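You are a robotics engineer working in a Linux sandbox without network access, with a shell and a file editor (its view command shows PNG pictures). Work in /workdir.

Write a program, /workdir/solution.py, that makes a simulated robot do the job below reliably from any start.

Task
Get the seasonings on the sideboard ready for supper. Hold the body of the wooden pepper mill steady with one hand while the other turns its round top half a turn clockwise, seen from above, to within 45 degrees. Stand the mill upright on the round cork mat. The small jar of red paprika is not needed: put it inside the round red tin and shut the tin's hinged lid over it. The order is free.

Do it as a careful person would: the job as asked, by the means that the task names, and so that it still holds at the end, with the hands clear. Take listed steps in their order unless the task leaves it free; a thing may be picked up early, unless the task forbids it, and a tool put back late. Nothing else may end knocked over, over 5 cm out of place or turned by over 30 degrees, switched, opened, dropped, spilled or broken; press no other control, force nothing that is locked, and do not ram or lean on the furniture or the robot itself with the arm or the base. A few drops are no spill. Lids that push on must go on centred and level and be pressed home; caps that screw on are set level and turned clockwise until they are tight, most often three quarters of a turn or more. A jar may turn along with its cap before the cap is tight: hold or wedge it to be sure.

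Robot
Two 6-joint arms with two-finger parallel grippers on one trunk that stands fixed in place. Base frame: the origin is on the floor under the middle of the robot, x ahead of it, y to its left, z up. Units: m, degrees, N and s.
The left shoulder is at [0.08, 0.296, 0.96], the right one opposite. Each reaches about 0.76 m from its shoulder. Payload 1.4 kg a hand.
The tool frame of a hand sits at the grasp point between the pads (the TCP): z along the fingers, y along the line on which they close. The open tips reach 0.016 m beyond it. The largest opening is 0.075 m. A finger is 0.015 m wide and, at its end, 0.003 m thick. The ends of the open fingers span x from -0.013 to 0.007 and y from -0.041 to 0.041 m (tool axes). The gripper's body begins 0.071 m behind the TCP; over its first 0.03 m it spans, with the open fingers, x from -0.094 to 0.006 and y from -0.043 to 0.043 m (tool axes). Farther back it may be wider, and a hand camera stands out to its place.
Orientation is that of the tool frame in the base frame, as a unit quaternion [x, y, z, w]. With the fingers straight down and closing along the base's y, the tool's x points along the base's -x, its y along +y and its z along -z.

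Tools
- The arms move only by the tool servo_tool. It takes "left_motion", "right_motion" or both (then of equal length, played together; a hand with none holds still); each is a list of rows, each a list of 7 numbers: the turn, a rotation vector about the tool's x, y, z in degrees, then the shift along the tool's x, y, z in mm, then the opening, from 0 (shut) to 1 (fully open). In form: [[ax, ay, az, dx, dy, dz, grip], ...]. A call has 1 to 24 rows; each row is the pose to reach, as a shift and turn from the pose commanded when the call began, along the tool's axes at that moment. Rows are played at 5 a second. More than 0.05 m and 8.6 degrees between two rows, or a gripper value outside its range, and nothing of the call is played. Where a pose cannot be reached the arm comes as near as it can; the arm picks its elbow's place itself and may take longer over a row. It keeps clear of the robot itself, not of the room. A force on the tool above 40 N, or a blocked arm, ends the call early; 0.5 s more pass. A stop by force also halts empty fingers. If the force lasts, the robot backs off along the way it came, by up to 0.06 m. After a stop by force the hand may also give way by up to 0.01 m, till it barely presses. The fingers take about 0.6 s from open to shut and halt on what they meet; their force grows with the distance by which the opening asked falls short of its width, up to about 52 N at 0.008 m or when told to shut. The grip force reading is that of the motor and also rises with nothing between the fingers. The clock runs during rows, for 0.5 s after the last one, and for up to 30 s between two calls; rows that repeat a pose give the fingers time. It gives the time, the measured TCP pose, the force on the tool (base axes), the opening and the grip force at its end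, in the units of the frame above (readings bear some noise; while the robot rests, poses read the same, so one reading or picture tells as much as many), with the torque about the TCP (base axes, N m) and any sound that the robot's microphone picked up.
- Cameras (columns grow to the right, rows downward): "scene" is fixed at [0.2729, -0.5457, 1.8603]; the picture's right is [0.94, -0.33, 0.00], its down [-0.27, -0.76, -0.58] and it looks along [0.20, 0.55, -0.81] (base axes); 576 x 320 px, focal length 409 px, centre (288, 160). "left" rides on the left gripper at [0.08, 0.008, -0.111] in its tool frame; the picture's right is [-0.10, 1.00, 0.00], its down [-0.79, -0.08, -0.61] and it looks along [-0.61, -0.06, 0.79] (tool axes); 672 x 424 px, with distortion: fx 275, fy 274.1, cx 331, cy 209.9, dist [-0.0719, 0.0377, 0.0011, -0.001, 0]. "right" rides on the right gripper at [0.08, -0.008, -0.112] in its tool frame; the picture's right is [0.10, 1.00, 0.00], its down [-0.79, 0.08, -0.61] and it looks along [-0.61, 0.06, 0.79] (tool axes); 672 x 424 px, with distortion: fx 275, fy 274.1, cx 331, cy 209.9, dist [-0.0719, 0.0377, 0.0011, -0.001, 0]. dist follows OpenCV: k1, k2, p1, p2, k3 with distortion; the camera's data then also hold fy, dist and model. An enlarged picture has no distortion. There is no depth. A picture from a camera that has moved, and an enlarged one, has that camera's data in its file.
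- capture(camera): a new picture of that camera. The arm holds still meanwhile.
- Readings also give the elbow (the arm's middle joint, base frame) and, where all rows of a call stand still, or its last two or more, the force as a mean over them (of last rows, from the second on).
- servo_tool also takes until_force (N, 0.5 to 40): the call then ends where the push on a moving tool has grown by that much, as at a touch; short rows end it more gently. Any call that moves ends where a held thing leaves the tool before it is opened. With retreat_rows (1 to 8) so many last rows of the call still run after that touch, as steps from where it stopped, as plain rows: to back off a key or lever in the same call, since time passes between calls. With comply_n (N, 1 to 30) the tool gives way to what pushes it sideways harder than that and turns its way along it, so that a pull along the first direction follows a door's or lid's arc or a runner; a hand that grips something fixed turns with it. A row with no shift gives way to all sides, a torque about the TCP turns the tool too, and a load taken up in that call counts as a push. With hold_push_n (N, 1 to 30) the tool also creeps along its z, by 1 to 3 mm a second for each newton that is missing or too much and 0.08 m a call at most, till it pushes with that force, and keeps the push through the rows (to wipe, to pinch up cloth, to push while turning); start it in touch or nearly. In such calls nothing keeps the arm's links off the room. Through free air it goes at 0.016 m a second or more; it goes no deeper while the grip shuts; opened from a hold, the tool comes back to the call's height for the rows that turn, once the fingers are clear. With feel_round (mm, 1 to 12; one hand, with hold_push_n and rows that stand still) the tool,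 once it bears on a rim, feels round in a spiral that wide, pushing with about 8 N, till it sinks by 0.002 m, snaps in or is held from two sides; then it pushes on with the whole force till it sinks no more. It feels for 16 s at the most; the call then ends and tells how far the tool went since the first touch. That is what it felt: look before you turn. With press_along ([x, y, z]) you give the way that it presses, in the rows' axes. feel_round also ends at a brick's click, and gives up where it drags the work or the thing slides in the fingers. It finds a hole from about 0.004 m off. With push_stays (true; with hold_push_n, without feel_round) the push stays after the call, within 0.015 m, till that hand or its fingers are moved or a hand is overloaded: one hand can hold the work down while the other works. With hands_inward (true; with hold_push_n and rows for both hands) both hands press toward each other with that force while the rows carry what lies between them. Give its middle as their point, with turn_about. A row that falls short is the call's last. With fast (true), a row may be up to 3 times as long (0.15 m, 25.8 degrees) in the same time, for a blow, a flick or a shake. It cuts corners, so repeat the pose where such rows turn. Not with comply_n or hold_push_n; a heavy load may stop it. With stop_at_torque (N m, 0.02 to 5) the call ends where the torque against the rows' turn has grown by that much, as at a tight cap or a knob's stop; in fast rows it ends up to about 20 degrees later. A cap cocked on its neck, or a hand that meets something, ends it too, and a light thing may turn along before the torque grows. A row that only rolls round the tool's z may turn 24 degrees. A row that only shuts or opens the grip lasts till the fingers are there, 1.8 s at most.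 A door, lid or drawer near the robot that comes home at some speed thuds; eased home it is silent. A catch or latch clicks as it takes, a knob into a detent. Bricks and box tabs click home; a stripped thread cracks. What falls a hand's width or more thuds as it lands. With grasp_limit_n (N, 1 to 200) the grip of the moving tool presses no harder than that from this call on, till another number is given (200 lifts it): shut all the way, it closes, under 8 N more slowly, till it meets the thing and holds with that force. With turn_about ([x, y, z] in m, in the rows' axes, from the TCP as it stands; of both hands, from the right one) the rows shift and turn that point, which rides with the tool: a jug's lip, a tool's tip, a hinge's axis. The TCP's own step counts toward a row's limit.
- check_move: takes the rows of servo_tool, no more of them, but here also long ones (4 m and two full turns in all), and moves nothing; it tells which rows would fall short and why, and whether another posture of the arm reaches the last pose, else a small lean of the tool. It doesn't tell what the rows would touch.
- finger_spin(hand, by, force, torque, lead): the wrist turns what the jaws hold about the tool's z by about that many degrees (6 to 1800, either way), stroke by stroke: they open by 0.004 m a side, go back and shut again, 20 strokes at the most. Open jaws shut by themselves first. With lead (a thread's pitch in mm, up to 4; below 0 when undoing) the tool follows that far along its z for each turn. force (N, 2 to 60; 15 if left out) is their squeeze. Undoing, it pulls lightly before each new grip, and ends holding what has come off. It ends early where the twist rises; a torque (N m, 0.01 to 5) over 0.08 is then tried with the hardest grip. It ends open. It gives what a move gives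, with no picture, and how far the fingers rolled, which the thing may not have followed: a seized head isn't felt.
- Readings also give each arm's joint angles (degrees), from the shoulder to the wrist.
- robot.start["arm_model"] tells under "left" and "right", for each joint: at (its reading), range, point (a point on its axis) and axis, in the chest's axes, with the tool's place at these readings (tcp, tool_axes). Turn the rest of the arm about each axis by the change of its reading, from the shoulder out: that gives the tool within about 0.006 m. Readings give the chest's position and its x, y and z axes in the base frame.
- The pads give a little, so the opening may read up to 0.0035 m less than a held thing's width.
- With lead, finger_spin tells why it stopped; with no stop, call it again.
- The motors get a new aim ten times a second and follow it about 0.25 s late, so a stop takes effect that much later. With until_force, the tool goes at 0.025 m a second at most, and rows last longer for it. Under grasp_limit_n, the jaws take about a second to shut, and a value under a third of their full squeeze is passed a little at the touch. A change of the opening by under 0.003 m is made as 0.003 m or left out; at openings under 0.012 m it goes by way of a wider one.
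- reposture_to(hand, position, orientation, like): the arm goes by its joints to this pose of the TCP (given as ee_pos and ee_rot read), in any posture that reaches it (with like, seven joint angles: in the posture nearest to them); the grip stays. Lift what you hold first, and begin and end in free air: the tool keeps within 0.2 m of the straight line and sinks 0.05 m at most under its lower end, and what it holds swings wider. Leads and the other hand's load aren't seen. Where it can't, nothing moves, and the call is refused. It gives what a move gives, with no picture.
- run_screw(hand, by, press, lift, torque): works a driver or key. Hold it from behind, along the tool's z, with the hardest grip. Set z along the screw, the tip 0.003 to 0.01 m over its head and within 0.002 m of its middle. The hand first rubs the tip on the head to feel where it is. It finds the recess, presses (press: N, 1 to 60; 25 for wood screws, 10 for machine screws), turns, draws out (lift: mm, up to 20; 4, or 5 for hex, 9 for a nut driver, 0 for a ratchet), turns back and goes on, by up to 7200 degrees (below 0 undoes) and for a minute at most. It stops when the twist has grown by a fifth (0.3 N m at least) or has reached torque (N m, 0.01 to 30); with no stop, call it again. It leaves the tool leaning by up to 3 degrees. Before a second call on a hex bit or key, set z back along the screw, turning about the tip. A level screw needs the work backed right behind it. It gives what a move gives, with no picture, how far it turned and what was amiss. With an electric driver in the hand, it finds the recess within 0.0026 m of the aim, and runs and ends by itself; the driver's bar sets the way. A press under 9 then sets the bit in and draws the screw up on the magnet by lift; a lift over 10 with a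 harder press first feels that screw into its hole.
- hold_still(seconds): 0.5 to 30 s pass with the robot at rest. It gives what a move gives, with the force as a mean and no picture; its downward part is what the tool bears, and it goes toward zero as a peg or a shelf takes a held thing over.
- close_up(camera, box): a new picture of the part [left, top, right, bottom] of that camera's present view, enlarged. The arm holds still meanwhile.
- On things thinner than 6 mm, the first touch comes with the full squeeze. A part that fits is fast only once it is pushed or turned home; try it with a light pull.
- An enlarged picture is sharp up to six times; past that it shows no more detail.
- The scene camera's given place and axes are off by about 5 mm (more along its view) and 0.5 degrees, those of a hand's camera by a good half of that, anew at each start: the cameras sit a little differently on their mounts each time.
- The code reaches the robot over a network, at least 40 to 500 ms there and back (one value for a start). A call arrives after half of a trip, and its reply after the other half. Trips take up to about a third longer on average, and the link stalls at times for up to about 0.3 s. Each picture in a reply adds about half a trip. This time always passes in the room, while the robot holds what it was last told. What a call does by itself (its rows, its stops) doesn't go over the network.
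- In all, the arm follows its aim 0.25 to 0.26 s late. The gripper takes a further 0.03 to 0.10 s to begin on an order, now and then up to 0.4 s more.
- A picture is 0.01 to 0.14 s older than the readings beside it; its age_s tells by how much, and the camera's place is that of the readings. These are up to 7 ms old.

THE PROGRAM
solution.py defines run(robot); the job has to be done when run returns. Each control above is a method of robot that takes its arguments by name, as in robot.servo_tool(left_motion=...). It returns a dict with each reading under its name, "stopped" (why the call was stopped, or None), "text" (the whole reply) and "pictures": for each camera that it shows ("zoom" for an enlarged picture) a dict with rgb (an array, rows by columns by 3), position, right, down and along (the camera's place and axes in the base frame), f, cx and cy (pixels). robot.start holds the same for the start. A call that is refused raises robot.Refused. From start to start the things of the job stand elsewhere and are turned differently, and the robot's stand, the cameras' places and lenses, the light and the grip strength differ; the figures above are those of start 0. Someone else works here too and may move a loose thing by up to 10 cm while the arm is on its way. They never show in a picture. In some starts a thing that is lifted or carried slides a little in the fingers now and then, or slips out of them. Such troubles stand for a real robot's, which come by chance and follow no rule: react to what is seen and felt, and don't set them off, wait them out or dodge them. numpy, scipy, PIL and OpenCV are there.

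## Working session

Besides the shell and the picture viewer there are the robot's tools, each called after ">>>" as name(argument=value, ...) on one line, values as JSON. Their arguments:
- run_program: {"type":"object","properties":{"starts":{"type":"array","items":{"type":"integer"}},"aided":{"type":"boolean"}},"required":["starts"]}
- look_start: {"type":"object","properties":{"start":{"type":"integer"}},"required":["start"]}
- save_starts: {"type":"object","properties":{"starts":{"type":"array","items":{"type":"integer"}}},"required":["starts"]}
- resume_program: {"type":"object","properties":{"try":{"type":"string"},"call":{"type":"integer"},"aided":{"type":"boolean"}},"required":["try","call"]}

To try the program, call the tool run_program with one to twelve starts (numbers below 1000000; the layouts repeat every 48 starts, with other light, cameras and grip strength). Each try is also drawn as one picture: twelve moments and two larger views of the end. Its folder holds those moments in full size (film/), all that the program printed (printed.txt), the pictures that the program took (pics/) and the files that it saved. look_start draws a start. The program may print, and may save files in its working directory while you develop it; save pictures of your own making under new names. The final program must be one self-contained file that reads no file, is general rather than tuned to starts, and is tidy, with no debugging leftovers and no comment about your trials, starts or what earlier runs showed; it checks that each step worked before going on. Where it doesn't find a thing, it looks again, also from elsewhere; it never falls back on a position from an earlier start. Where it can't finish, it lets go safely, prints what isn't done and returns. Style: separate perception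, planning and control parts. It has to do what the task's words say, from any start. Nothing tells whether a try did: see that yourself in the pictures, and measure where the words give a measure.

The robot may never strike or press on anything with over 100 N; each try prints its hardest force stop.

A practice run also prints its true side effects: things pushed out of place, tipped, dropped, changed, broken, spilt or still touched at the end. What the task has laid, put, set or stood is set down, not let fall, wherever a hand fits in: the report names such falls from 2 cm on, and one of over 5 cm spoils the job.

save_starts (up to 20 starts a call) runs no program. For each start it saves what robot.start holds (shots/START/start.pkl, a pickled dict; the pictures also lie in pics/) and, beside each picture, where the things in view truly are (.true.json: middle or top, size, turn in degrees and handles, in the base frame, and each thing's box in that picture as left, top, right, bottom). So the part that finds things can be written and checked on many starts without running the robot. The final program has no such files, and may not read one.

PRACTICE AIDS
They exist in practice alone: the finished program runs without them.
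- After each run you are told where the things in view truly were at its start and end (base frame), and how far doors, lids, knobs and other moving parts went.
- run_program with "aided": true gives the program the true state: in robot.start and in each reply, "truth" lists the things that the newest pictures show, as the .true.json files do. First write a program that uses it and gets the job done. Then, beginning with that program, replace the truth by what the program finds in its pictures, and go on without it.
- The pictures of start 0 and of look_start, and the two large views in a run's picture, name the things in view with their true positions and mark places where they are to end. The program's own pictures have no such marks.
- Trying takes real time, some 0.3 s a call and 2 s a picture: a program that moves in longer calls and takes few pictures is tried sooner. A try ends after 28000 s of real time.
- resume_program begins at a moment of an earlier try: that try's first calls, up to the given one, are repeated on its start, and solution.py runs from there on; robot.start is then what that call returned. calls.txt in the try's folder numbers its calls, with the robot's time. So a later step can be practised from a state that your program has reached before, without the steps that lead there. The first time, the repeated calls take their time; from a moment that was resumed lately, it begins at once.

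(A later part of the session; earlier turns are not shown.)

View /workdir/dev/v.png

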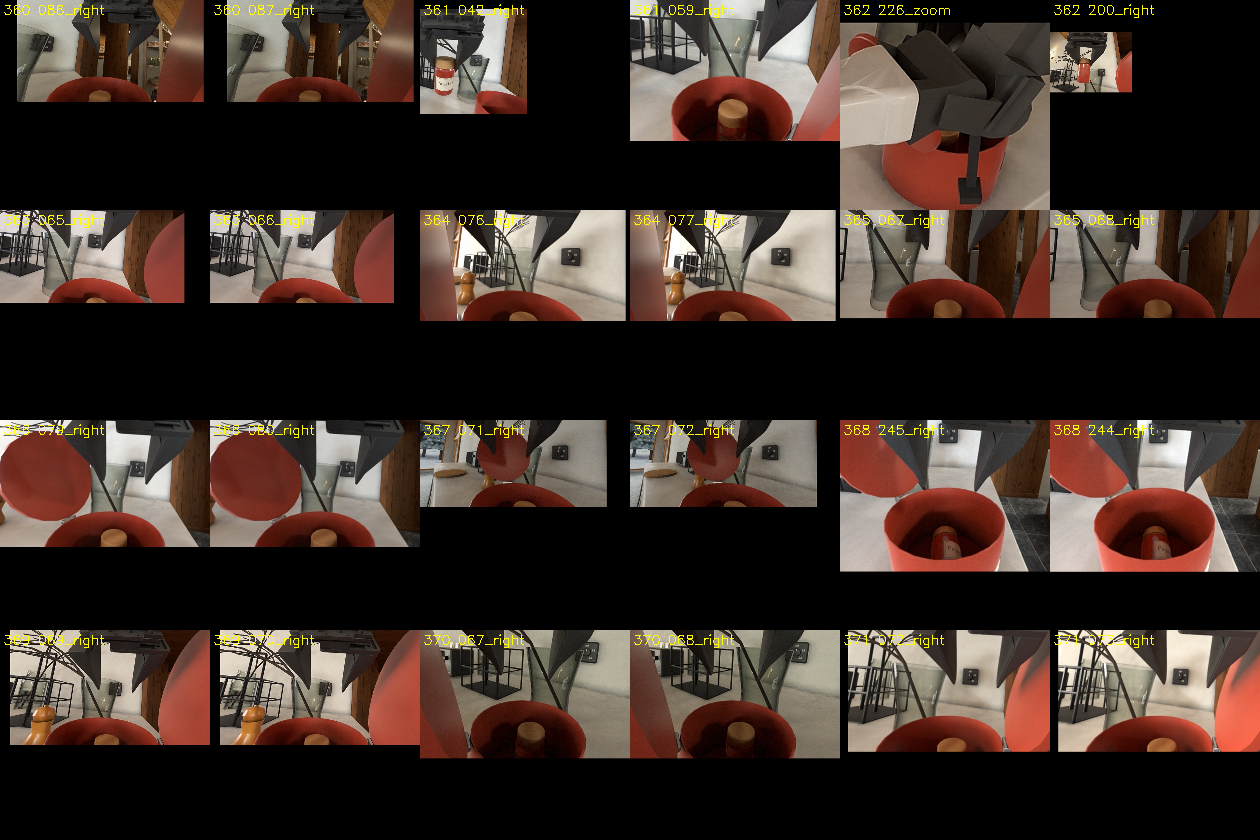

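View /workdir/runs/029_start368/film.png

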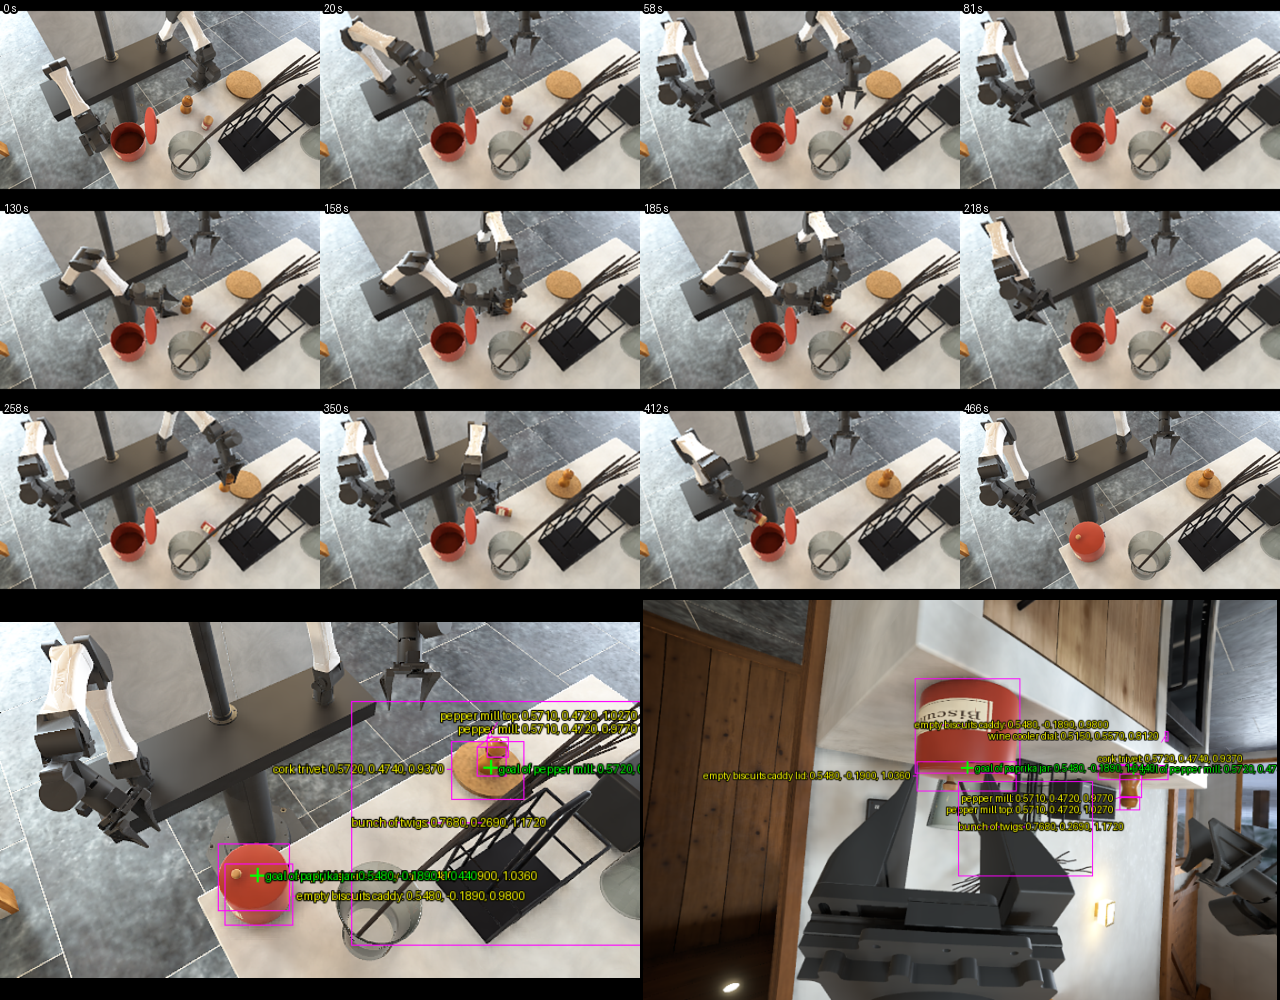

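>>> run_program(starts=[372,373,374,375,376,377,378,379,380,381,382,383], aided=false)

```text
start 372: the program ran to its end; ended at 352 s after 211 calls; force stops 0; side effects: none; picture: runs/030_start372/film.png
truly, at the start (base frame, m): pepper mill middle [0.621, -0.025, 0.963], turned -52.0 degrees; pepper mill top middle [0.621, -0.025, 1.013], turned to -0.0 degrees (shut 0.0, open 360.0); cork trivet middle [0.576, 0.252, 0.937], turned 19.0 degrees; paprika jar middle [0.512, -0.041, 0.967], turned 134.0 degrees; empty biscuits caddy middle [0.578, -0.278, 0.98], turned 95.0 degrees; empty biscuits caddy lid middle [0.481, -0.286, 1.101], turned to 105.0 degrees (shut 0.0, open 105.0); wine cooler dial middle [0.515, 0.357, 0.812], turned to 70.0 degrees (shut 0.0, open 140.0)
truly, at the end (base frame, m): pepper mill middle [0.573, 0.252, 0.977], turned -60.0 degrees; pepper mill top middle [0.573, 0.252, 1.027], turned to 175.2 degrees (shut 0.0, open 360.0); cork trivet middle [0.576, 0.252, 0.937], turned 19.0 degrees; empty biscuits caddy middle [0.576, -0.279, 0.98], turned 97.0 degrees; empty biscuits caddy lid middle [0.576, -0.279, 1.036], turned to -0.0 degrees (shut 0.0, open 105.0); wine cooler dial middle [0.515, 0.357, 0.812], turned to 70.0 degrees (shut 0.0, open 140.0); flared glass vase middle [0.75, -0.24, 1.03], turned -90.0 degrees; radio volume dial middle [0.765, 0.402, 1.045], turned to 0.0 degrees (shut 0.0, open 140.0)
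truly, parts that move: pepper mill top turns from 0 (shut) to 360 (open) degrees: -0 at the start, -0 to 175.2 on the way, 175.2 at the end; empty biscuits caddy lid turns from 0 (shut) to 105 (open) degrees: 105 at the start, -0 to 105 on the way, -0 at the end; wine cooler dial turns from 0 (shut) to 140 (open) degrees: 70 at the start, 70 to 70 on the way, 70 at the end; radio volume dial turns from 0 (shut) to 140 (open) degrees: 0 at the start, 0 to 0 on the way, 0 at the end
turn_top: the mill is not where it was
Done.

start 373: the program ran to its end; ended at 304 s after 185 calls; force stops 0; side effects: none; picture: runs/030_start373/film.png
truly, at the start (base frame, m): pepper mill middle [0.519, 0.036, 0.963], turned -166.0 degrees; pepper mill top middle [0.519, 0.036, 1.013], turned to -0.0 degrees (shut 0.0, open 360.0); cork trivet middle [0.577, 0.226, 0.937], turned -55.0 degrees; paprika jar middle [0.503, -0.056, 0.967], turned -17.0 degrees; empty biscuits caddy middle [0.547, -0.248, 0.98], turned -95.0 degrees; empty biscuits caddy lid middle [0.644, -0.256, 1.101], turned to 105.0 degrees (shut 0.0, open 105.0)
truly, at the end (base frame, m): pepper mill middle [0.575, 0.225, 0.977], turned -166.0 degrees; pepper mill top middle [0.575, 0.225, 1.027], turned to 174.2 degrees (shut 0.0, open 360.0); cork trivet middle [0.577, 0.226, 0.937], turned -55.0 degrees; empty biscuits caddy middle [0.547, -0.248, 0.98], turned -94.0 degrees; empty biscuits caddy lid middle [0.547, -0.248, 1.036], turned to -0.0 degrees (shut 0.0, open 105.0); wine cooler dial middle [0.515, 0.457, 0.812], turned to 70.0 degrees (shut 0.0, open 140.0); flared glass vase middle [0.75, -0.14, 1.03], turned -90.0 degrees; radio volume dial middle [0.765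, 0.502, 1.045], turned to 0.0 degrees (shut 0.0, open 140.0)
truly, parts that move: pepper mill top turns from 0 (shut) to 360 (open) degrees: -0 at the start, -0 to 174.2 on the way, 174.2 at the end; empty biscuits caddy lid turns from 0 (shut) to 105 (open) degrees: 105 at the start, -0 to 105 on the way, -0 at the end; radio volume dial turns from 0 (shut) to 140 (open) degrees: 0 at the start, 0 to 0 on the way, 0 at the end; wine cooler dial turns from 0 (shut) to 140 (open) degrees: 70 at the start, 70 to 70 on the way, 70 at the end
stand_mill: the mill is not where it was
Done.

start 374: the program ran to its end; ended at 293 s after 177 calls; force stops 0; side effects: none; picture: runs/030_start374/film.png
truly, at the start (base frame, m): pepper mill middle [0.613, 0.151, 0.963], turned 71.0 degrees; pepper mill top middle [0.613, 0.151, 1.013], turned to -0.0 degrees (shut 0.0, open 360.0); cork trivet middle [0.641, 0.363, 0.937], turned -16.0 degrees; paprika jar middle [0.606, -0.001, 0.967], turned -159.0 degrees; empty biscuits caddy middle [0.594, -0.26, 0.98], turned -110.0 degrees; empty biscuits caddy lid middle [0.685, -0.294, 1.101], turned to 105.0 degrees (shut 0.0, open 105.0); wine cooler dial middle [0.565, 0.457, 0.812], turned to 70.0 degrees (shut 0.0, open 140.0)
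truly, at the end (base frame, m): pepper mill middle [0.637, 0.361, 0.977], turned 66.0 degrees; pepper mill top middle [0.637, 0.361, 1.027], turned to 171.7 degrees (shut 0.0, open 360.0); cork trivet middle [0.641, 0.363, 0.937], turned -15.0 degrees; empty biscuits caddy middle [0.594, -0.26, 0.98], turned -110.0 degrees; empty biscuits caddy lid middle [0.594, -0.26, 1.036], turned to -0.0 degrees (shut 0.0, open 105.0); wine cooler dial middle [0.565, 0.457, 0.812], turned to 70.0 degrees (shut 0.0, open 140.0); radio volume dial middle [0.815, 0.502, 1.045], turned to 0.0 degrees (shut 0.0, open 140.0); flared glass vase middle [0.8, -0.14, 1.03], turned -90.0 degrees
truly, parts that move: pepper mill top turns from 0 (shut) to 360 (open) degrees: -0 at the start, -1 to 171.7 on the way, 171.7 at the end; empty biscuits caddy lid turns from 0 (shut) to 105 (open) degrees: 105 at the start, -0 to 105 on the way, -0 at the end; wine cooler dial turns from 0 (shut) to 140 (open) degrees: 70 at the start, 70 to 70 on the way, 70 at the end; radio volume dial turns from 0 (shut) to 140 (open) degrees: 0 at the start, 0 to 0 on the way, 0 at the end
turn_top: the mill is not where it was
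Done.

start 375: the program ran to its end; ended at 337 s after 196 calls; force stops 0; side effects: none; picture: runs/030_start375/film.png
truly, at the start (base frame, m): pepper mill middle [0.673, 0.12, 0.963], turned -172.0 degrees; pepper mill top middle [0.673, 0.12, 1.013], turned to 0.0 degrees (shut 0.0, open 360.0); cork trivet middle [0.639, 0.288, 0.937], turned 163.0 degrees; paprika jar middle [0.605, 0.016, 0.967], turned -24.0 degrees; empty biscuits caddy middle [0.615, -0.346, 0.98], turned 125.0 degrees; empty biscuits caddy lid middle [0.535, -0.402, 1.101], turned to 105.0 degrees (shut 0.0, open 105.0); flared glass vase middle [0.8, -0.19, 1.03], turned -90.0 degrees
truly, at the end (base frame, m): pepper mill middle [0.635, 0.285, 0.977], turned -170.0 degrees; pepper mill top middle [0.635, 0.285, 1.027], turned to 172.7 degrees (shut 0.0, open 360.0); cork trivet middle [0.639, 0.288, 0.937], turned 163.0 degrees; empty biscuits caddy middle [0.615, -0.346, 0.98], turned 125.0 degrees; empty biscuits caddy lid middle [0.615, -0.346, 1.036], turned to -0.0 degrees (shut 0.0, open 105.0); wine cooler dial middle [0.565, 0.407, 0.812], turned to 70.0 degrees (shut 0.0, open 140.0); flared glass vase middle [0.8, -0.19, 1.03], turned -90.0 degrees; radio volume dial middle [0.815, 0.452, 1.045], turned to 0.0 degrees (shut 0.0, open 140.0)
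truly, parts that move: pepper mill top turns from 0 (shut) to 360 (open) degrees: 0 at the start, -0.4 to 172.7 on the way, 172.7 at the end; empty biscuits caddy lid turns from 0 (shut) to 105 (open) degrees: 105 at the start, -0 to 105 on the way, -0 at the end; radio volume dial turns from 0 (shut) to 140 (open) degrees: 0 at the start, 0 to 0 on the way, 0 at the end; wine cooler dial turns from 0 (shut) to 140 (open) degrees: 70 at the start, 70 to 70 on the way, 70 at the end
Done.

start 376: the program ran to its end; ended at 309 s after 201 calls; force stops 0; side effects: none; picture: runs/030_start376/film.png
truly, at the start (base frame, m): pepper mill middle [0.662, 0.052, 0.963], turned -61.0 degrees; pepper mill top middle [0.662, 0.052, 1.013], turned to 0.0 degrees (shut 0.0, open 360.0); cork trivet middle [0.62, 0.485, 0.937], turned -18.0 degrees; paprika jar middle [0.561, 0.013, 0.967], turned 112.0 degrees; empty biscuits caddy middle [0.604, -0.128, 0.98], turned -100.0 degrees; empty biscuits caddy lid middle [0.7, -0.145, 1.101], turned to 105.0 degrees (shut 0.0, open 105.0); wine cooler dial middle [0.565, 0.507, 0.812], turned to 70.0 degrees (shut 0.0, open 140.0)
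truly, at the end (base frame, m): pepper mill middle [0.618, 0.483, 0.977], turned -59.0 degrees; pepper mill top middle [0.618, 0.483, 1.027], turned to 172.9 degrees (shut 0.0, open 360.0); cork trivet middle [0.62, 0.485, 0.937], turned -18.0 degrees; empty biscuits caddy middle [0.604, -0.128, 0.98], turned -100.0 degrees; empty biscuits caddy lid middle [0.603, -0.128, 1.036], turned to -0.0 degrees (shut 0.0, open 105.0); wine cooler dial middle [0.565, 0.507, 0.812], turned to 70.0 degrees (shut 0.0, open 140.0); bunch of twigs middle [0.818, 0.219, 1.172], turned -89.0 degrees
truly, parts that move: pepper mill top turns from 0 (shut) to 360 (open) degrees: 0 at the start, -0.1 to 172.9 on the way, 172.9 at the end; empty biscuits caddy lid turns from 0 (shut) to 105 (open) degrees: 105 at the start, -0 to 105 on the way, -0 at the end; wine cooler dial turns from 0 (shut) to 140 (open) degrees: 70 at the start, 70 to 70 on the way, 70 at the end; radio volume dial turns from 0 (shut) to 140 (open) degrees: 0 at the start, 0 to 0 on the way, 0 at the end
Done.

start 377: the program ran to its end; ended at 330 s after 202 calls; force stops 0; side effects: none; picture: runs/030_start377/film.png
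truly, at the start (base frame, m): pepper mill middle [0.602, 0.165, 0.963], turned -175.0 degrees; pepper mill top middle [0.602, 0.165, 1.013], turned to 0.0 degrees (shut 0.0, open 360.0); cork trivet middle [0.581, 0.423, 0.937], turned 45.0 degrees; paprika jar middle [0.533, -0.075, 0.967], turned 167.0 degrees; empty biscuits caddy middle [0.58, -0.209, 0.98], turned 102.0 degrees; empty biscuits caddy lid middle [0.485, -0.229, 1.101], turned to 105.0 degrees (shut 0.0, open 105.0); wine cooler dial middle [0.515, 0.457, 0.812], turned to 70.0 degrees (shut 0.0, open 140.0); radio volume dial middle [0.765, 0.502, 1.045], turned to 0.0 degrees (shut 0.0, open 140.0)
truly, at the end (base frame, m): pepper mill middle [0.578, 0.422, 0.977], turned -174.0 degrees; pepper mill top middle [0.578, 0.422, 1.027], turned to 176.8 degrees (shut 0.0, open 360.0); cork trivet middle [0.581, 0.423, 0.937], turned 45.0 degrees; paprika jar middle [0.581, -0.215, 0.973], turned 125.0 degrees; empty biscuits caddy middle [0.578, -0.209, 0.98], turned 104.0 degrees; empty biscuits caddy lid middle [0.579, -0.209, 1.036], turned to -0.0 degrees (shut 0.0, open 105.0); wine cooler dial middle [0.515, 0.457, 0.812], turned to 70.0 degrees (shut 0.0, open 140.0); radio volume dial middle [0.765, 0.502, 1.045], turned to 0.0 degrees (shut 0.0, open 140.0); flared glass vase middle [0.75, -0.14, 1.03], turned -90.0 degrees
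truly, parts that move: pepper mill top turns from 0 (shut) to 360 (open) degrees: 0 at the start, -0.2 to 176.8 on the way, 176.8 at the end; empty biscuits caddy lid turns from 0 (shut) to 105 (open) degrees: 105 at the start, -0 to 105 on the way, -0 at the end; wine cooler dial turns from 0 (shut) to 140 (open) degrees: 70 at the start, 70 to 70 on the way, 70 at the end; radio volume dial turns from 0 (shut) to 140 (open) degrees: 0 at the start, 0 to 0 on the way, 0 at the end
Done.

start 378: the program ran to its end; ended at 369 s after 229 calls; force stops 0; side effects: none; picture: runs/030_start378/film.png
truly, at the start (base frame, m): pepper mill middle [0.533, 0.156, 0.963], turned -170.0 degrees; pepper mill top middle [0.533, 0.156, 1.013], turned to -0.0 degrees (shut 0.0, open 360.0); cork trivet middle [0.48, 0.421, 0.937], turned -180.0 degrees; paprika jar middle [0.532, -0.022, 0.967], turned -118.0 degrees; empty biscuits caddy middle [0.454, -0.281, 0.98], turned -34.0 degrees; empty biscuits caddy lid middle [0.508, -0.2, 1.101], turned to 105.0 degrees (shut 0.0, open 105.0); wine cooler dial middle [0.415, 0.457, 0.812], turned to 70.0 degrees (shut 0.0, open 140.0); flared glass vase middle [0.65, -0.14, 1.03], turned -90.0 degrees
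truly, at the end (base frame, m): pepper mill middle [0.478, 0.421, 0.977], turned -172.0 degrees; pepper mill top middle [0.478, 0.421, 1.027], turned to 183.7 degrees (shut 0.0, open 360.0); cork trivet middle [0.48, 0.421, 0.937], turned -180.0 degrees; empty biscuits caddy middle [0.454, -0.281, 0.98], turned -34.0 degrees; empty biscuits caddy lid middle [0.454, -0.282, 1.036], turned to -0.0 degrees (shut 0.0, open 105.0); wine cooler dial middle [0.415, 0.457, 0.812], turned to 70.0 degrees (shut 0.0, open 140.0); radio volume dial middle [0.665, 0.502, 1.045], turned to 0.0 degrees (shut 0.0, open 140.0); flared glass vase middle [0.65, -0.14, 1.03], turned -90.0 degrees
truly, parts that move: pepper mill top turns from 0 (shut) to 360 (open) degrees: -0 at the start, -0 to 183.8 on the way, 183.7 at the end; empty biscuits caddy lid turns from 0 (shut) to 105 (open) degrees: 105 at the start, -0 to 105 on the way, -0 at the end; wine cooler dial turns from 0 (shut) to 140 (open) degrees: 70 at the start, 70 to 70 on the way, 70 at the end; radio volume dial turns from 0 (shut) to 140 (open) degrees: 0 at the start, 0 to 0 on the way, 0 at the end
stow_jar: the right hand was stopped: stopped in row 12 (right hand): the held thing left the tool; the commanded pose is now the measured one
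Done.

start 379: the program ran to its end; ended at 308 s after 196 calls; force stops 0; side effects: none; picture: runs/030_start379/film.png
truly, at the start (base frame, m): pepper mill middle [0.65, 0.123, 0.963], turned 39.0 degrees; pepper mill top middle [0.65, 0.123, 1.013], turned to -0.0 degrees (shut 0.0, open 360.0); cork trivet middle [0.579, 0.347, 0.937], turned -151.0 degrees; paprika jar middle [0.56, -0.187, 0.967], turned -66.0 degrees; empty biscuits caddy middle [0.594, -0.305, 0.98], turned 0.0 degrees; empty biscuits caddy lid middle [0.594, -0.208, 1.101], turned to 105.0 degrees (shut 0.0, open 105.0)
truly, at the end (base frame, m): pepper mill middle [0.575, 0.345, 0.977], turned 40.0 degrees; pepper mill top middle [0.575, 0.345, 1.027], turned to 176.9 degrees (shut 0.0, open 360.0); cork trivet middle [0.579, 0.347, 0.937], turned -151.0 degrees; empty biscuits caddy middle [0.594, -0.305, 0.98], turned 0.0 degrees; empty biscuits caddy lid middle [0.594, -0.306, 1.036], turned to -0.0 degrees (shut 0.0, open 105.0); wine cooler dial middle [0.515, 0.457, 0.812], turned to 70.0 degrees (shut 0.0, open 140.0); radio volume dial middle [0.765, 0.502, 1.045], turned to 0.0 degrees (shut 0.0, open 140.0); flared glass vase middle [0.75, -0.14, 1.03], turned -90.0 degrees
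truly, parts that move: pepper mill top turns from 0 (shut) to 360 (open) degrees: -0 at the start, -0 to 176.9 on the way, 176.9 at the end; empty biscuits caddy lid turns from 0 (shut) to 105 (open) degrees: 105 at the start, -0 to 105 on the way, -0 at the end; radio volume dial turns from 0 (shut) to 140 (open) degrees: 0 at the start, 0 to 0 on the way, 0 at the end; wine cooler dial turns from 0 (shut) to 140 (open) degrees: 70 at the start, 70 to 70 on the way, 70 at the end
Done.

start 380: the program ran to its end; ended at 335 s after 205 calls; force stops 0; side effects: none; picture: runs/030_start380/film.png
truly, at the start (base frame, m): pepper mill middle [0.559, 0.024, 0.963], turned -86.0 degrees; pepper mill top middle [0.559, 0.024, 1.013], turned to -0.0 degrees (shut 0.0, open 360.0); cork trivet middle [0.575, 0.274, 0.937], turned 15.0 degrees; paprika jar middle [0.622, -0.059, 0.967], turned -180.0 degrees; empty biscuits caddy middle [0.551, -0.229, 0.98], turned -143.0 degrees; empty biscuits caddy lid middle [0.61, -0.306, 1.101], turned to 105.0 degrees (shut 0.0, open 105.0)
truly, at the end (base frame, m): pepper mill middle [0.57, 0.273, 0.977], turned -89.0 degrees; pepper mill top middle [0.57, 0.273, 1.027], turned to 173.5 degrees (shut 0.0, open 360.0); cork trivet middle [0.575, 0.274, 0.937], turned 15.0 degrees; empty biscuits caddy middle [0.551, -0.229, 0.98], turned -143.0 degrees; empty biscuits caddy lid middle [0.551, -0.228, 1.036], turned to -0.0 degrees (shut 0.0, open 105.0); wine cooler dial middle [0.515, 0.457, 0.812], turned to 70.0 degrees (shut 0.0, open 140.0); flared glass vase middle [0.75, -0.14, 1.03], turned -90.0 degrees; radio volume dial middle [0.765, 0.502, 1.045], turned to 0.0 degrees (shut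 0.0, open 140.0)
truly, parts that move: pepper mill top turns from 0 (shut) to 360 (open) degrees: -0 at the start, -0.1 to 173.5 on the way, 173.5 at the end; empty biscuits caddy lid turns from 0 (shut) to 105 (open) degrees: 105 at the start, -0 to 105 on the way, -0 at the end; radio volume dial turns from 0 (shut) to 140 (open) degrees: 0 at the start, 0 to 0 on the way, 0 at the end; wine cooler dial turns from 0 (shut) to 140 (open) degrees: 70 at the start, 70 to 70 on the way, 70 at the end
turn_top: the mill is not where it was
Done.

start 381: the program ran to its end; ended at 358 s after 202 calls; force stops 0; side effects: none; picture: runs/030_start381/film.png
truly, at the start (base frame, m): pepper mill middle [0.658, 0.082, 0.963], turned -111.0 degrees; pepper mill top middle [0.658, 0.082, 1.013], turned to 0.0 degrees (shut 0.0, open 360.0); cork trivet middle [0.586, 0.497, 0.937], turned 102.0 degrees; paprika jar middle [0.565, 0.067, 0.967], turned 148.0 degrees; empty biscuits caddy middle [0.559, -0.176, 0.98], turned 135.0 degrees; empty biscuits caddy lid middle [0.49, -0.245, 1.101], turned to 105.0 degrees (shut 0.0, open 105.0); wine cooler dial middle [0.515, 0.507, 0.812], turned to 70.0 degrees (shut 0.0, open 140.0)
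truly, at the end (base frame, m): pepper mill middle [0.584, 0.496, 0.977], turned -109.0 degrees; pepper mill top middle [0.584, 0.496, 1.027], turned to 176.4 degrees (shut 0.0, open 360.0); cork trivet middle [0.586, 0.497, 0.937], turned 102.0 degrees; paprika jar middle [0.604, -0.246, 0.973], turned 88.0 degrees; empty biscuits caddy middle [0.586, -0.242, 0.98], turned 121.0 degrees; empty biscuits caddy lid middle [0.587, -0.242, 1.036], turned to -0.0 degrees (shut 0.0, open 105.0); wine cooler dial middle [0.515, 0.507, 0.812], turned to 70.0 degrees (shut 0.0, open 140.0); bunch of twigs middle [0.768, 0.219, 1.172], turned -89.0 degrees; radio volume dial middle [0.765, 0.552, 1.045], turned to 0.0 degrees (shut 0.0, open 140.0)
truly, parts that move: pepper mill top turns from 0 (shut) to 360 (open) degrees: 0 at the start, -0.1 to 176.4 on the way, 176.4 at the end; empty biscuits caddy lid turns from 0 (shut) to 105 (open) degrees: 105 at the start, -0 to 105 on the way, -0 at the end; wine cooler dial turns from 0 (shut) to 140 (open) degrees: 70 at the start, 70 to 70 on the way, 70 at the end; radio volume dial turns from 0 (shut) to 140 (open) degrees: 0 at the start, 0 to 0 on the way, 0 at the end
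Done.

start 382: the program ran to its end; ended at 398 s after 205 calls; force stops 0; side effects: none; picture: runs/030_start382/film.png
truly, at the start (base frame, m): pepper mill middle [0.634, 0.159, 0.963], turned 93.0 degrees; pepper mill top middle [0.634, 0.159, 1.013], turned to -0.0 degrees (shut 0.0, open 360.0); cork trivet middle [0.555, 0.498, 0.937], turned 90.0 degrees; paprika jar middle [0.567, -0.029, 0.967], turned 129.0 degrees; empty biscuits caddy middle [0.568, -0.183, 0.98], turned -22.0 degrees; empty biscuits caddy lid middle [0.604, -0.093, 1.101], turned to 105.0 degrees (shut 0.0, open 105.0); wine cooler dial middle [0.515, 0.507, 0.812], turned to 70.0 degrees (shut 0.0, open 140.0); flared glass vase middle [0.75, -0.09, 1.03], turned -90.0 degrees
truly, at the end (base frame, m): pepper mill middle [0.554, 0.498, 0.977], turned 90.0 degrees; pepper mill top middle [0.554, 0.498, 1.027], turned to 174.1 degrees (shut 0.0, open 360.0); cork trivet middle [0.555, 0.498, 0.937], turned 90.0 degrees; paprika jar middle [0.596, -0.183, 0.973], turned 157.0 degrees; empty biscuits caddy middle [0.568, -0.182, 0.98], turned -23.0 degrees; empty biscuits caddy lid middle [0.568, -0.183, 1.036], turned to -0.0 degrees (shut 0.0, open 105.0); wine cooler dial middle [0.515, 0.507, 0.812], turned to 70.0 degrees (shut 0.0, open 140.0); bunch of twigs middle [0.768, 0.219, 1.172], turned -89.0 degrees
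truly, parts that move: pepper mill top turns from 0 (shut) to 360 (open) degrees: -0 at the start, -0.1 to 174.1 on the way, 174.1 at the end; empty biscuits caddy lid turns from 0 (shut) to 105 (open) degrees: 105 at the start, -0 to 105 on the way, -0 at the end; wine cooler dial turns from 0 (shut) to 140 (open) degrees: 70 at the start, 70 to 70 on the way, 70 at the end; radio volume dial turns from 0 (shut) to 140 (open) degrees: 0 at the start, 0 to 0 on the way, 0 at the end
turn_top: the mill is not where it was
Done.

start 383: the program ran to its end; ended at 413 s after 218 calls; force stops 0; side effects: none; picture: runs/030_start383/film.png
truly, at the start (base frame, m): pepper mill middle [0.623, 0.05, 0.963], turned 93.0 degrees; pepper mill top middle [0.623, 0.05, 1.013], turned to 0.0 degrees (shut 0.0, open 360.0); cork trivet middle [0.591, 0.365, 0.937], turned 70.0 degrees; paprika jar middle [0.509, -0.065, 0.967], turned -176.0 degrees; empty biscuits caddy middle [0.568, -0.341, 0.98], turned 2.0 degrees; empty biscuits caddy lid middle [0.565, -0.244, 1.101], turned to 105.0 degrees (shut 0.0, open 105.0); radio volume dial middle [0.765, 0.452, 1.045], turned to 0.0 degrees (shut 0.0, open 140.0)
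truly, at the end (base frame, m): pepper mill middle [0.588, 0.365, 0.977], turned 94.0 degrees; pepper mill top middle [0.588, 0.365, 1.027], turned to 175.7 degrees (shut 0.0, open 360.0); cork trivet middle [0.591, 0.365, 0.937], turned 70.0 degrees; empty biscuits caddy middle [0.568, -0.341, 0.98], turned 2.0 degrees; empty biscuits caddy lid middle [0.568, -0.342, 1.036], turned to -0.0 degrees (shut 0.0, open 105.0); wine cooler dial middle [0.515, 0.407, 0.812], turned to 70.0 degrees (shut 0.0, open 140.0); flared glass vase middle [0.75, -0.19, 1.03], turned -90.0 degrees; radio volume dial middle [0.765, 0.452, 1.045], turned to 0.0 degrees (shut 0.0, open 140.0)
truly, parts that move: pepper mill top turns from 0 (shut) to 360 (open) degrees: 0 at the start, 0 to 175.7 on the way, 175.7 at the end; empty biscuits caddy lid turns from 0 (shut) to 105 (open) degrees: 105 at the start, -0 to 105 on the way, -0 at the end; radio volume dial turns from 0 (shut) to 140 (open) degrees: 0 at the start, 0 to 0 on the way, 0 at the end; wine cooler dial turns from 0 (shut) to 140 (open) degrees: 70 at the start, 70 to 70 on the way, 70 at the end
turn_top: the mill is not where it was
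Done.
```

```bash
cd /workdir && python dev/jarcheck.py 030 '{"372":[0.577,-0.279],"373":[0.547,-0.248],"374":[0.594,-0.26],"375":[0.615,-0.346],"376":[0.604,-0.128],"377":[0.579,-0.209],"378":[0.454,-0.281],"379":[0.594,-0.305],"380":[0.551,-0.229],"381":[0.586,-0.242],"382":[0.568,-0.183],"383":[0.568,-0.341]}'; cat runs/0{27,28,29,30}_start*/printed.txt | sort | uniq -c | cut -c1-170; md5sum solution.py runs/030_start383/solution.py
```

```text
     48 Done.
      1 shut_lid: something is not where it was
      2 stand_mill: the mill is not where it was
      1 stow_jar: something is not where it was
      2 stow_jar: the jar is not where it was
      1 stow_jar: the left hand was stopped: stopped in row 7 (left hand): the held thing left the tool; the commanded pose is now the measured one
      1 stow_jar: the right hand has no clear way
      1 stow_jar: the right hand was stopped: stopped in row 12 (right hand): the held thing left the tool; the commanded pose is now the measured one
      5 stow_jar: there is too little room to carry the jar
      5 turn_top: the mill is not where it was
c8db7102c6b4e71fa08c38d192ff1541  solution.py
c8db7102c6b4e71fa08c38d192ff1541  runs/030_start383/solution.py
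```

View /workdir/dev/v.png

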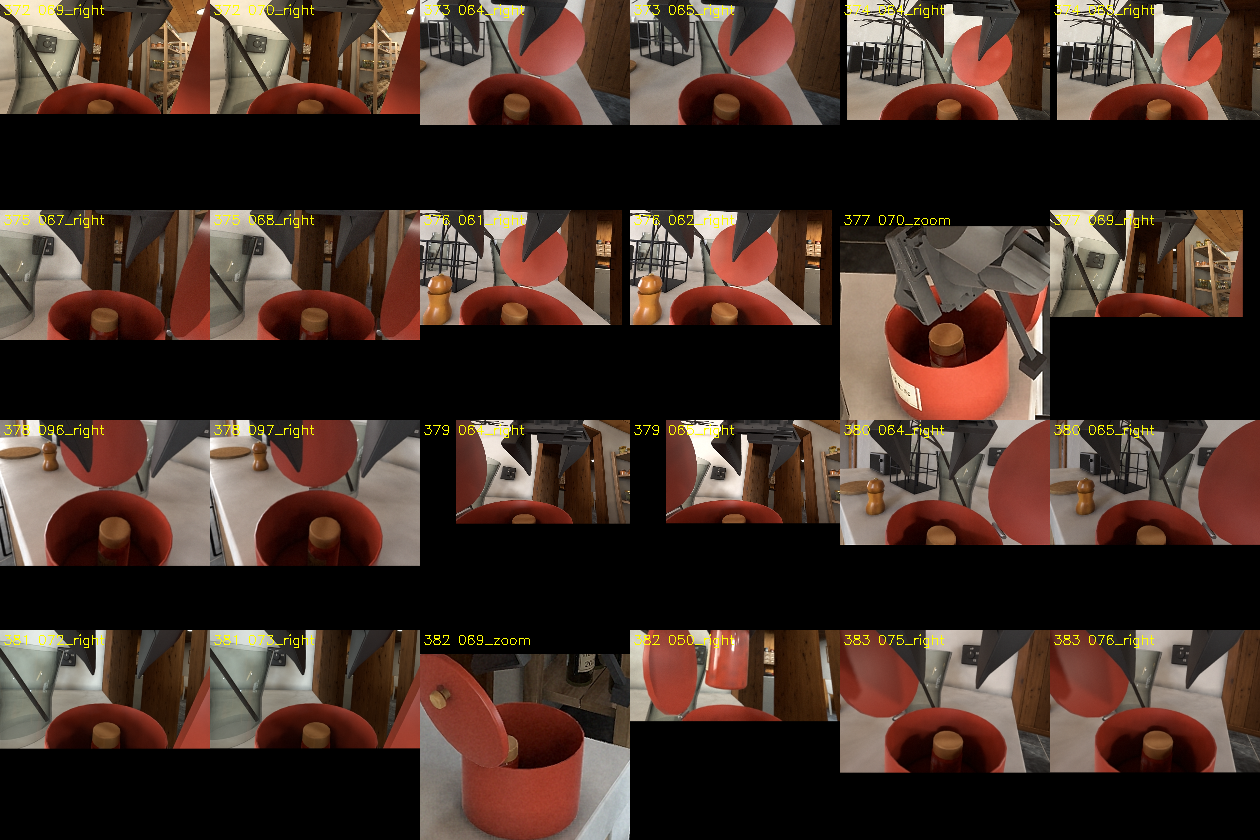

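View /workdir/runs/030_start378/film.png

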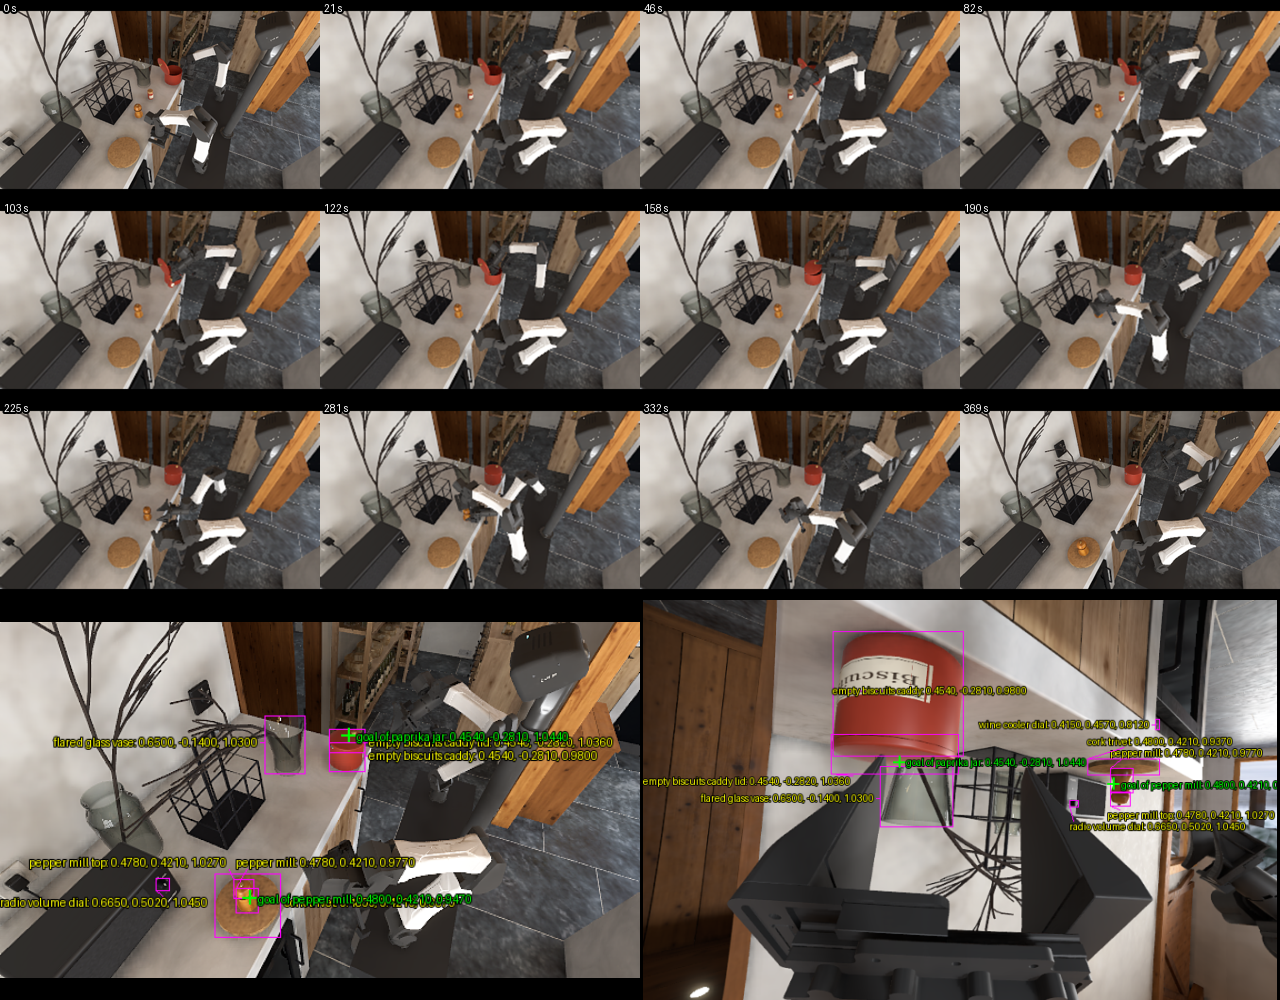

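View /workdir/runs/030_start381/film.png

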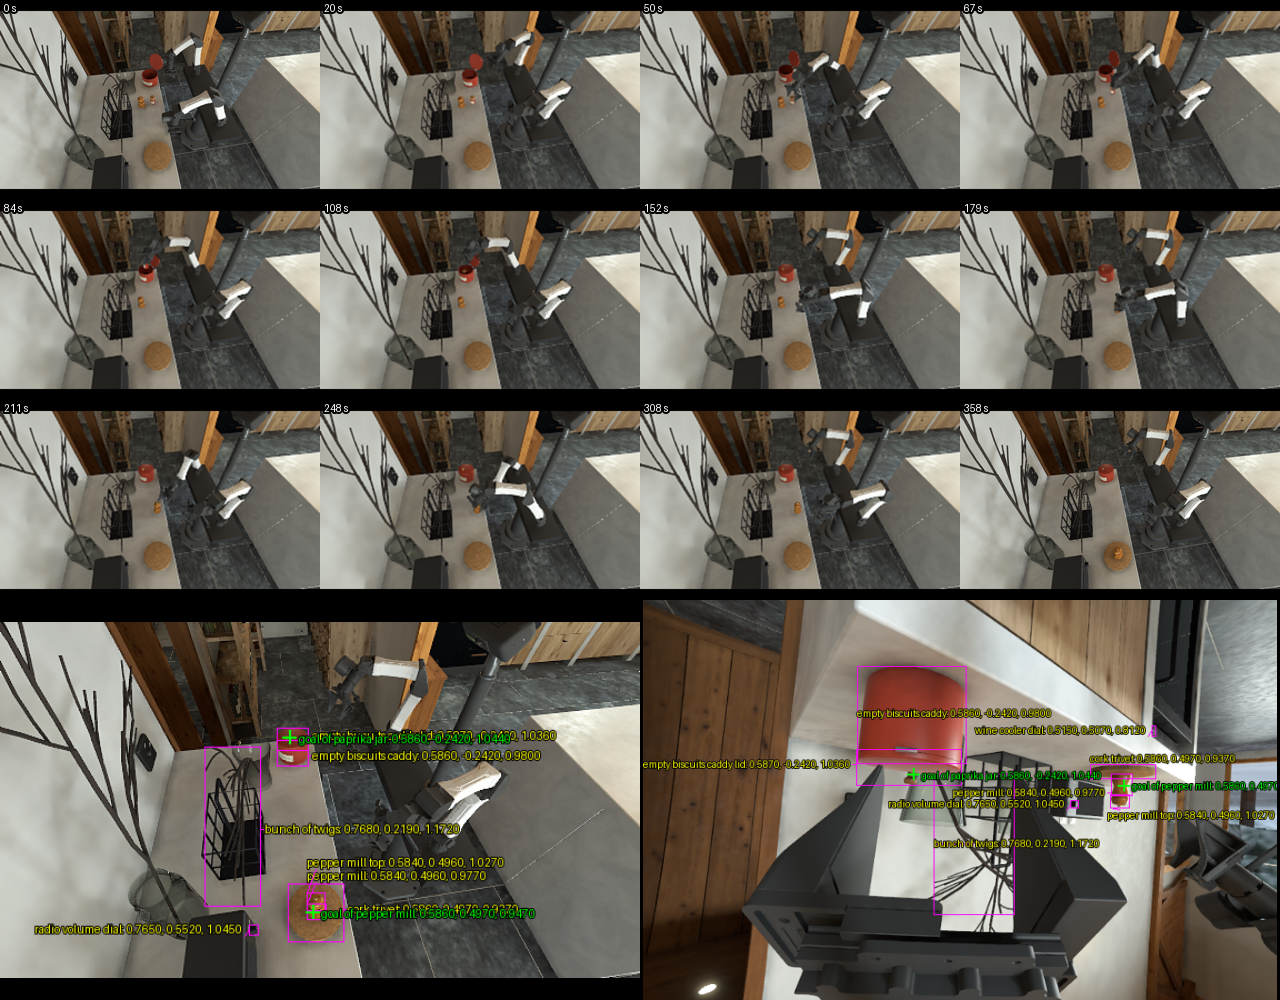

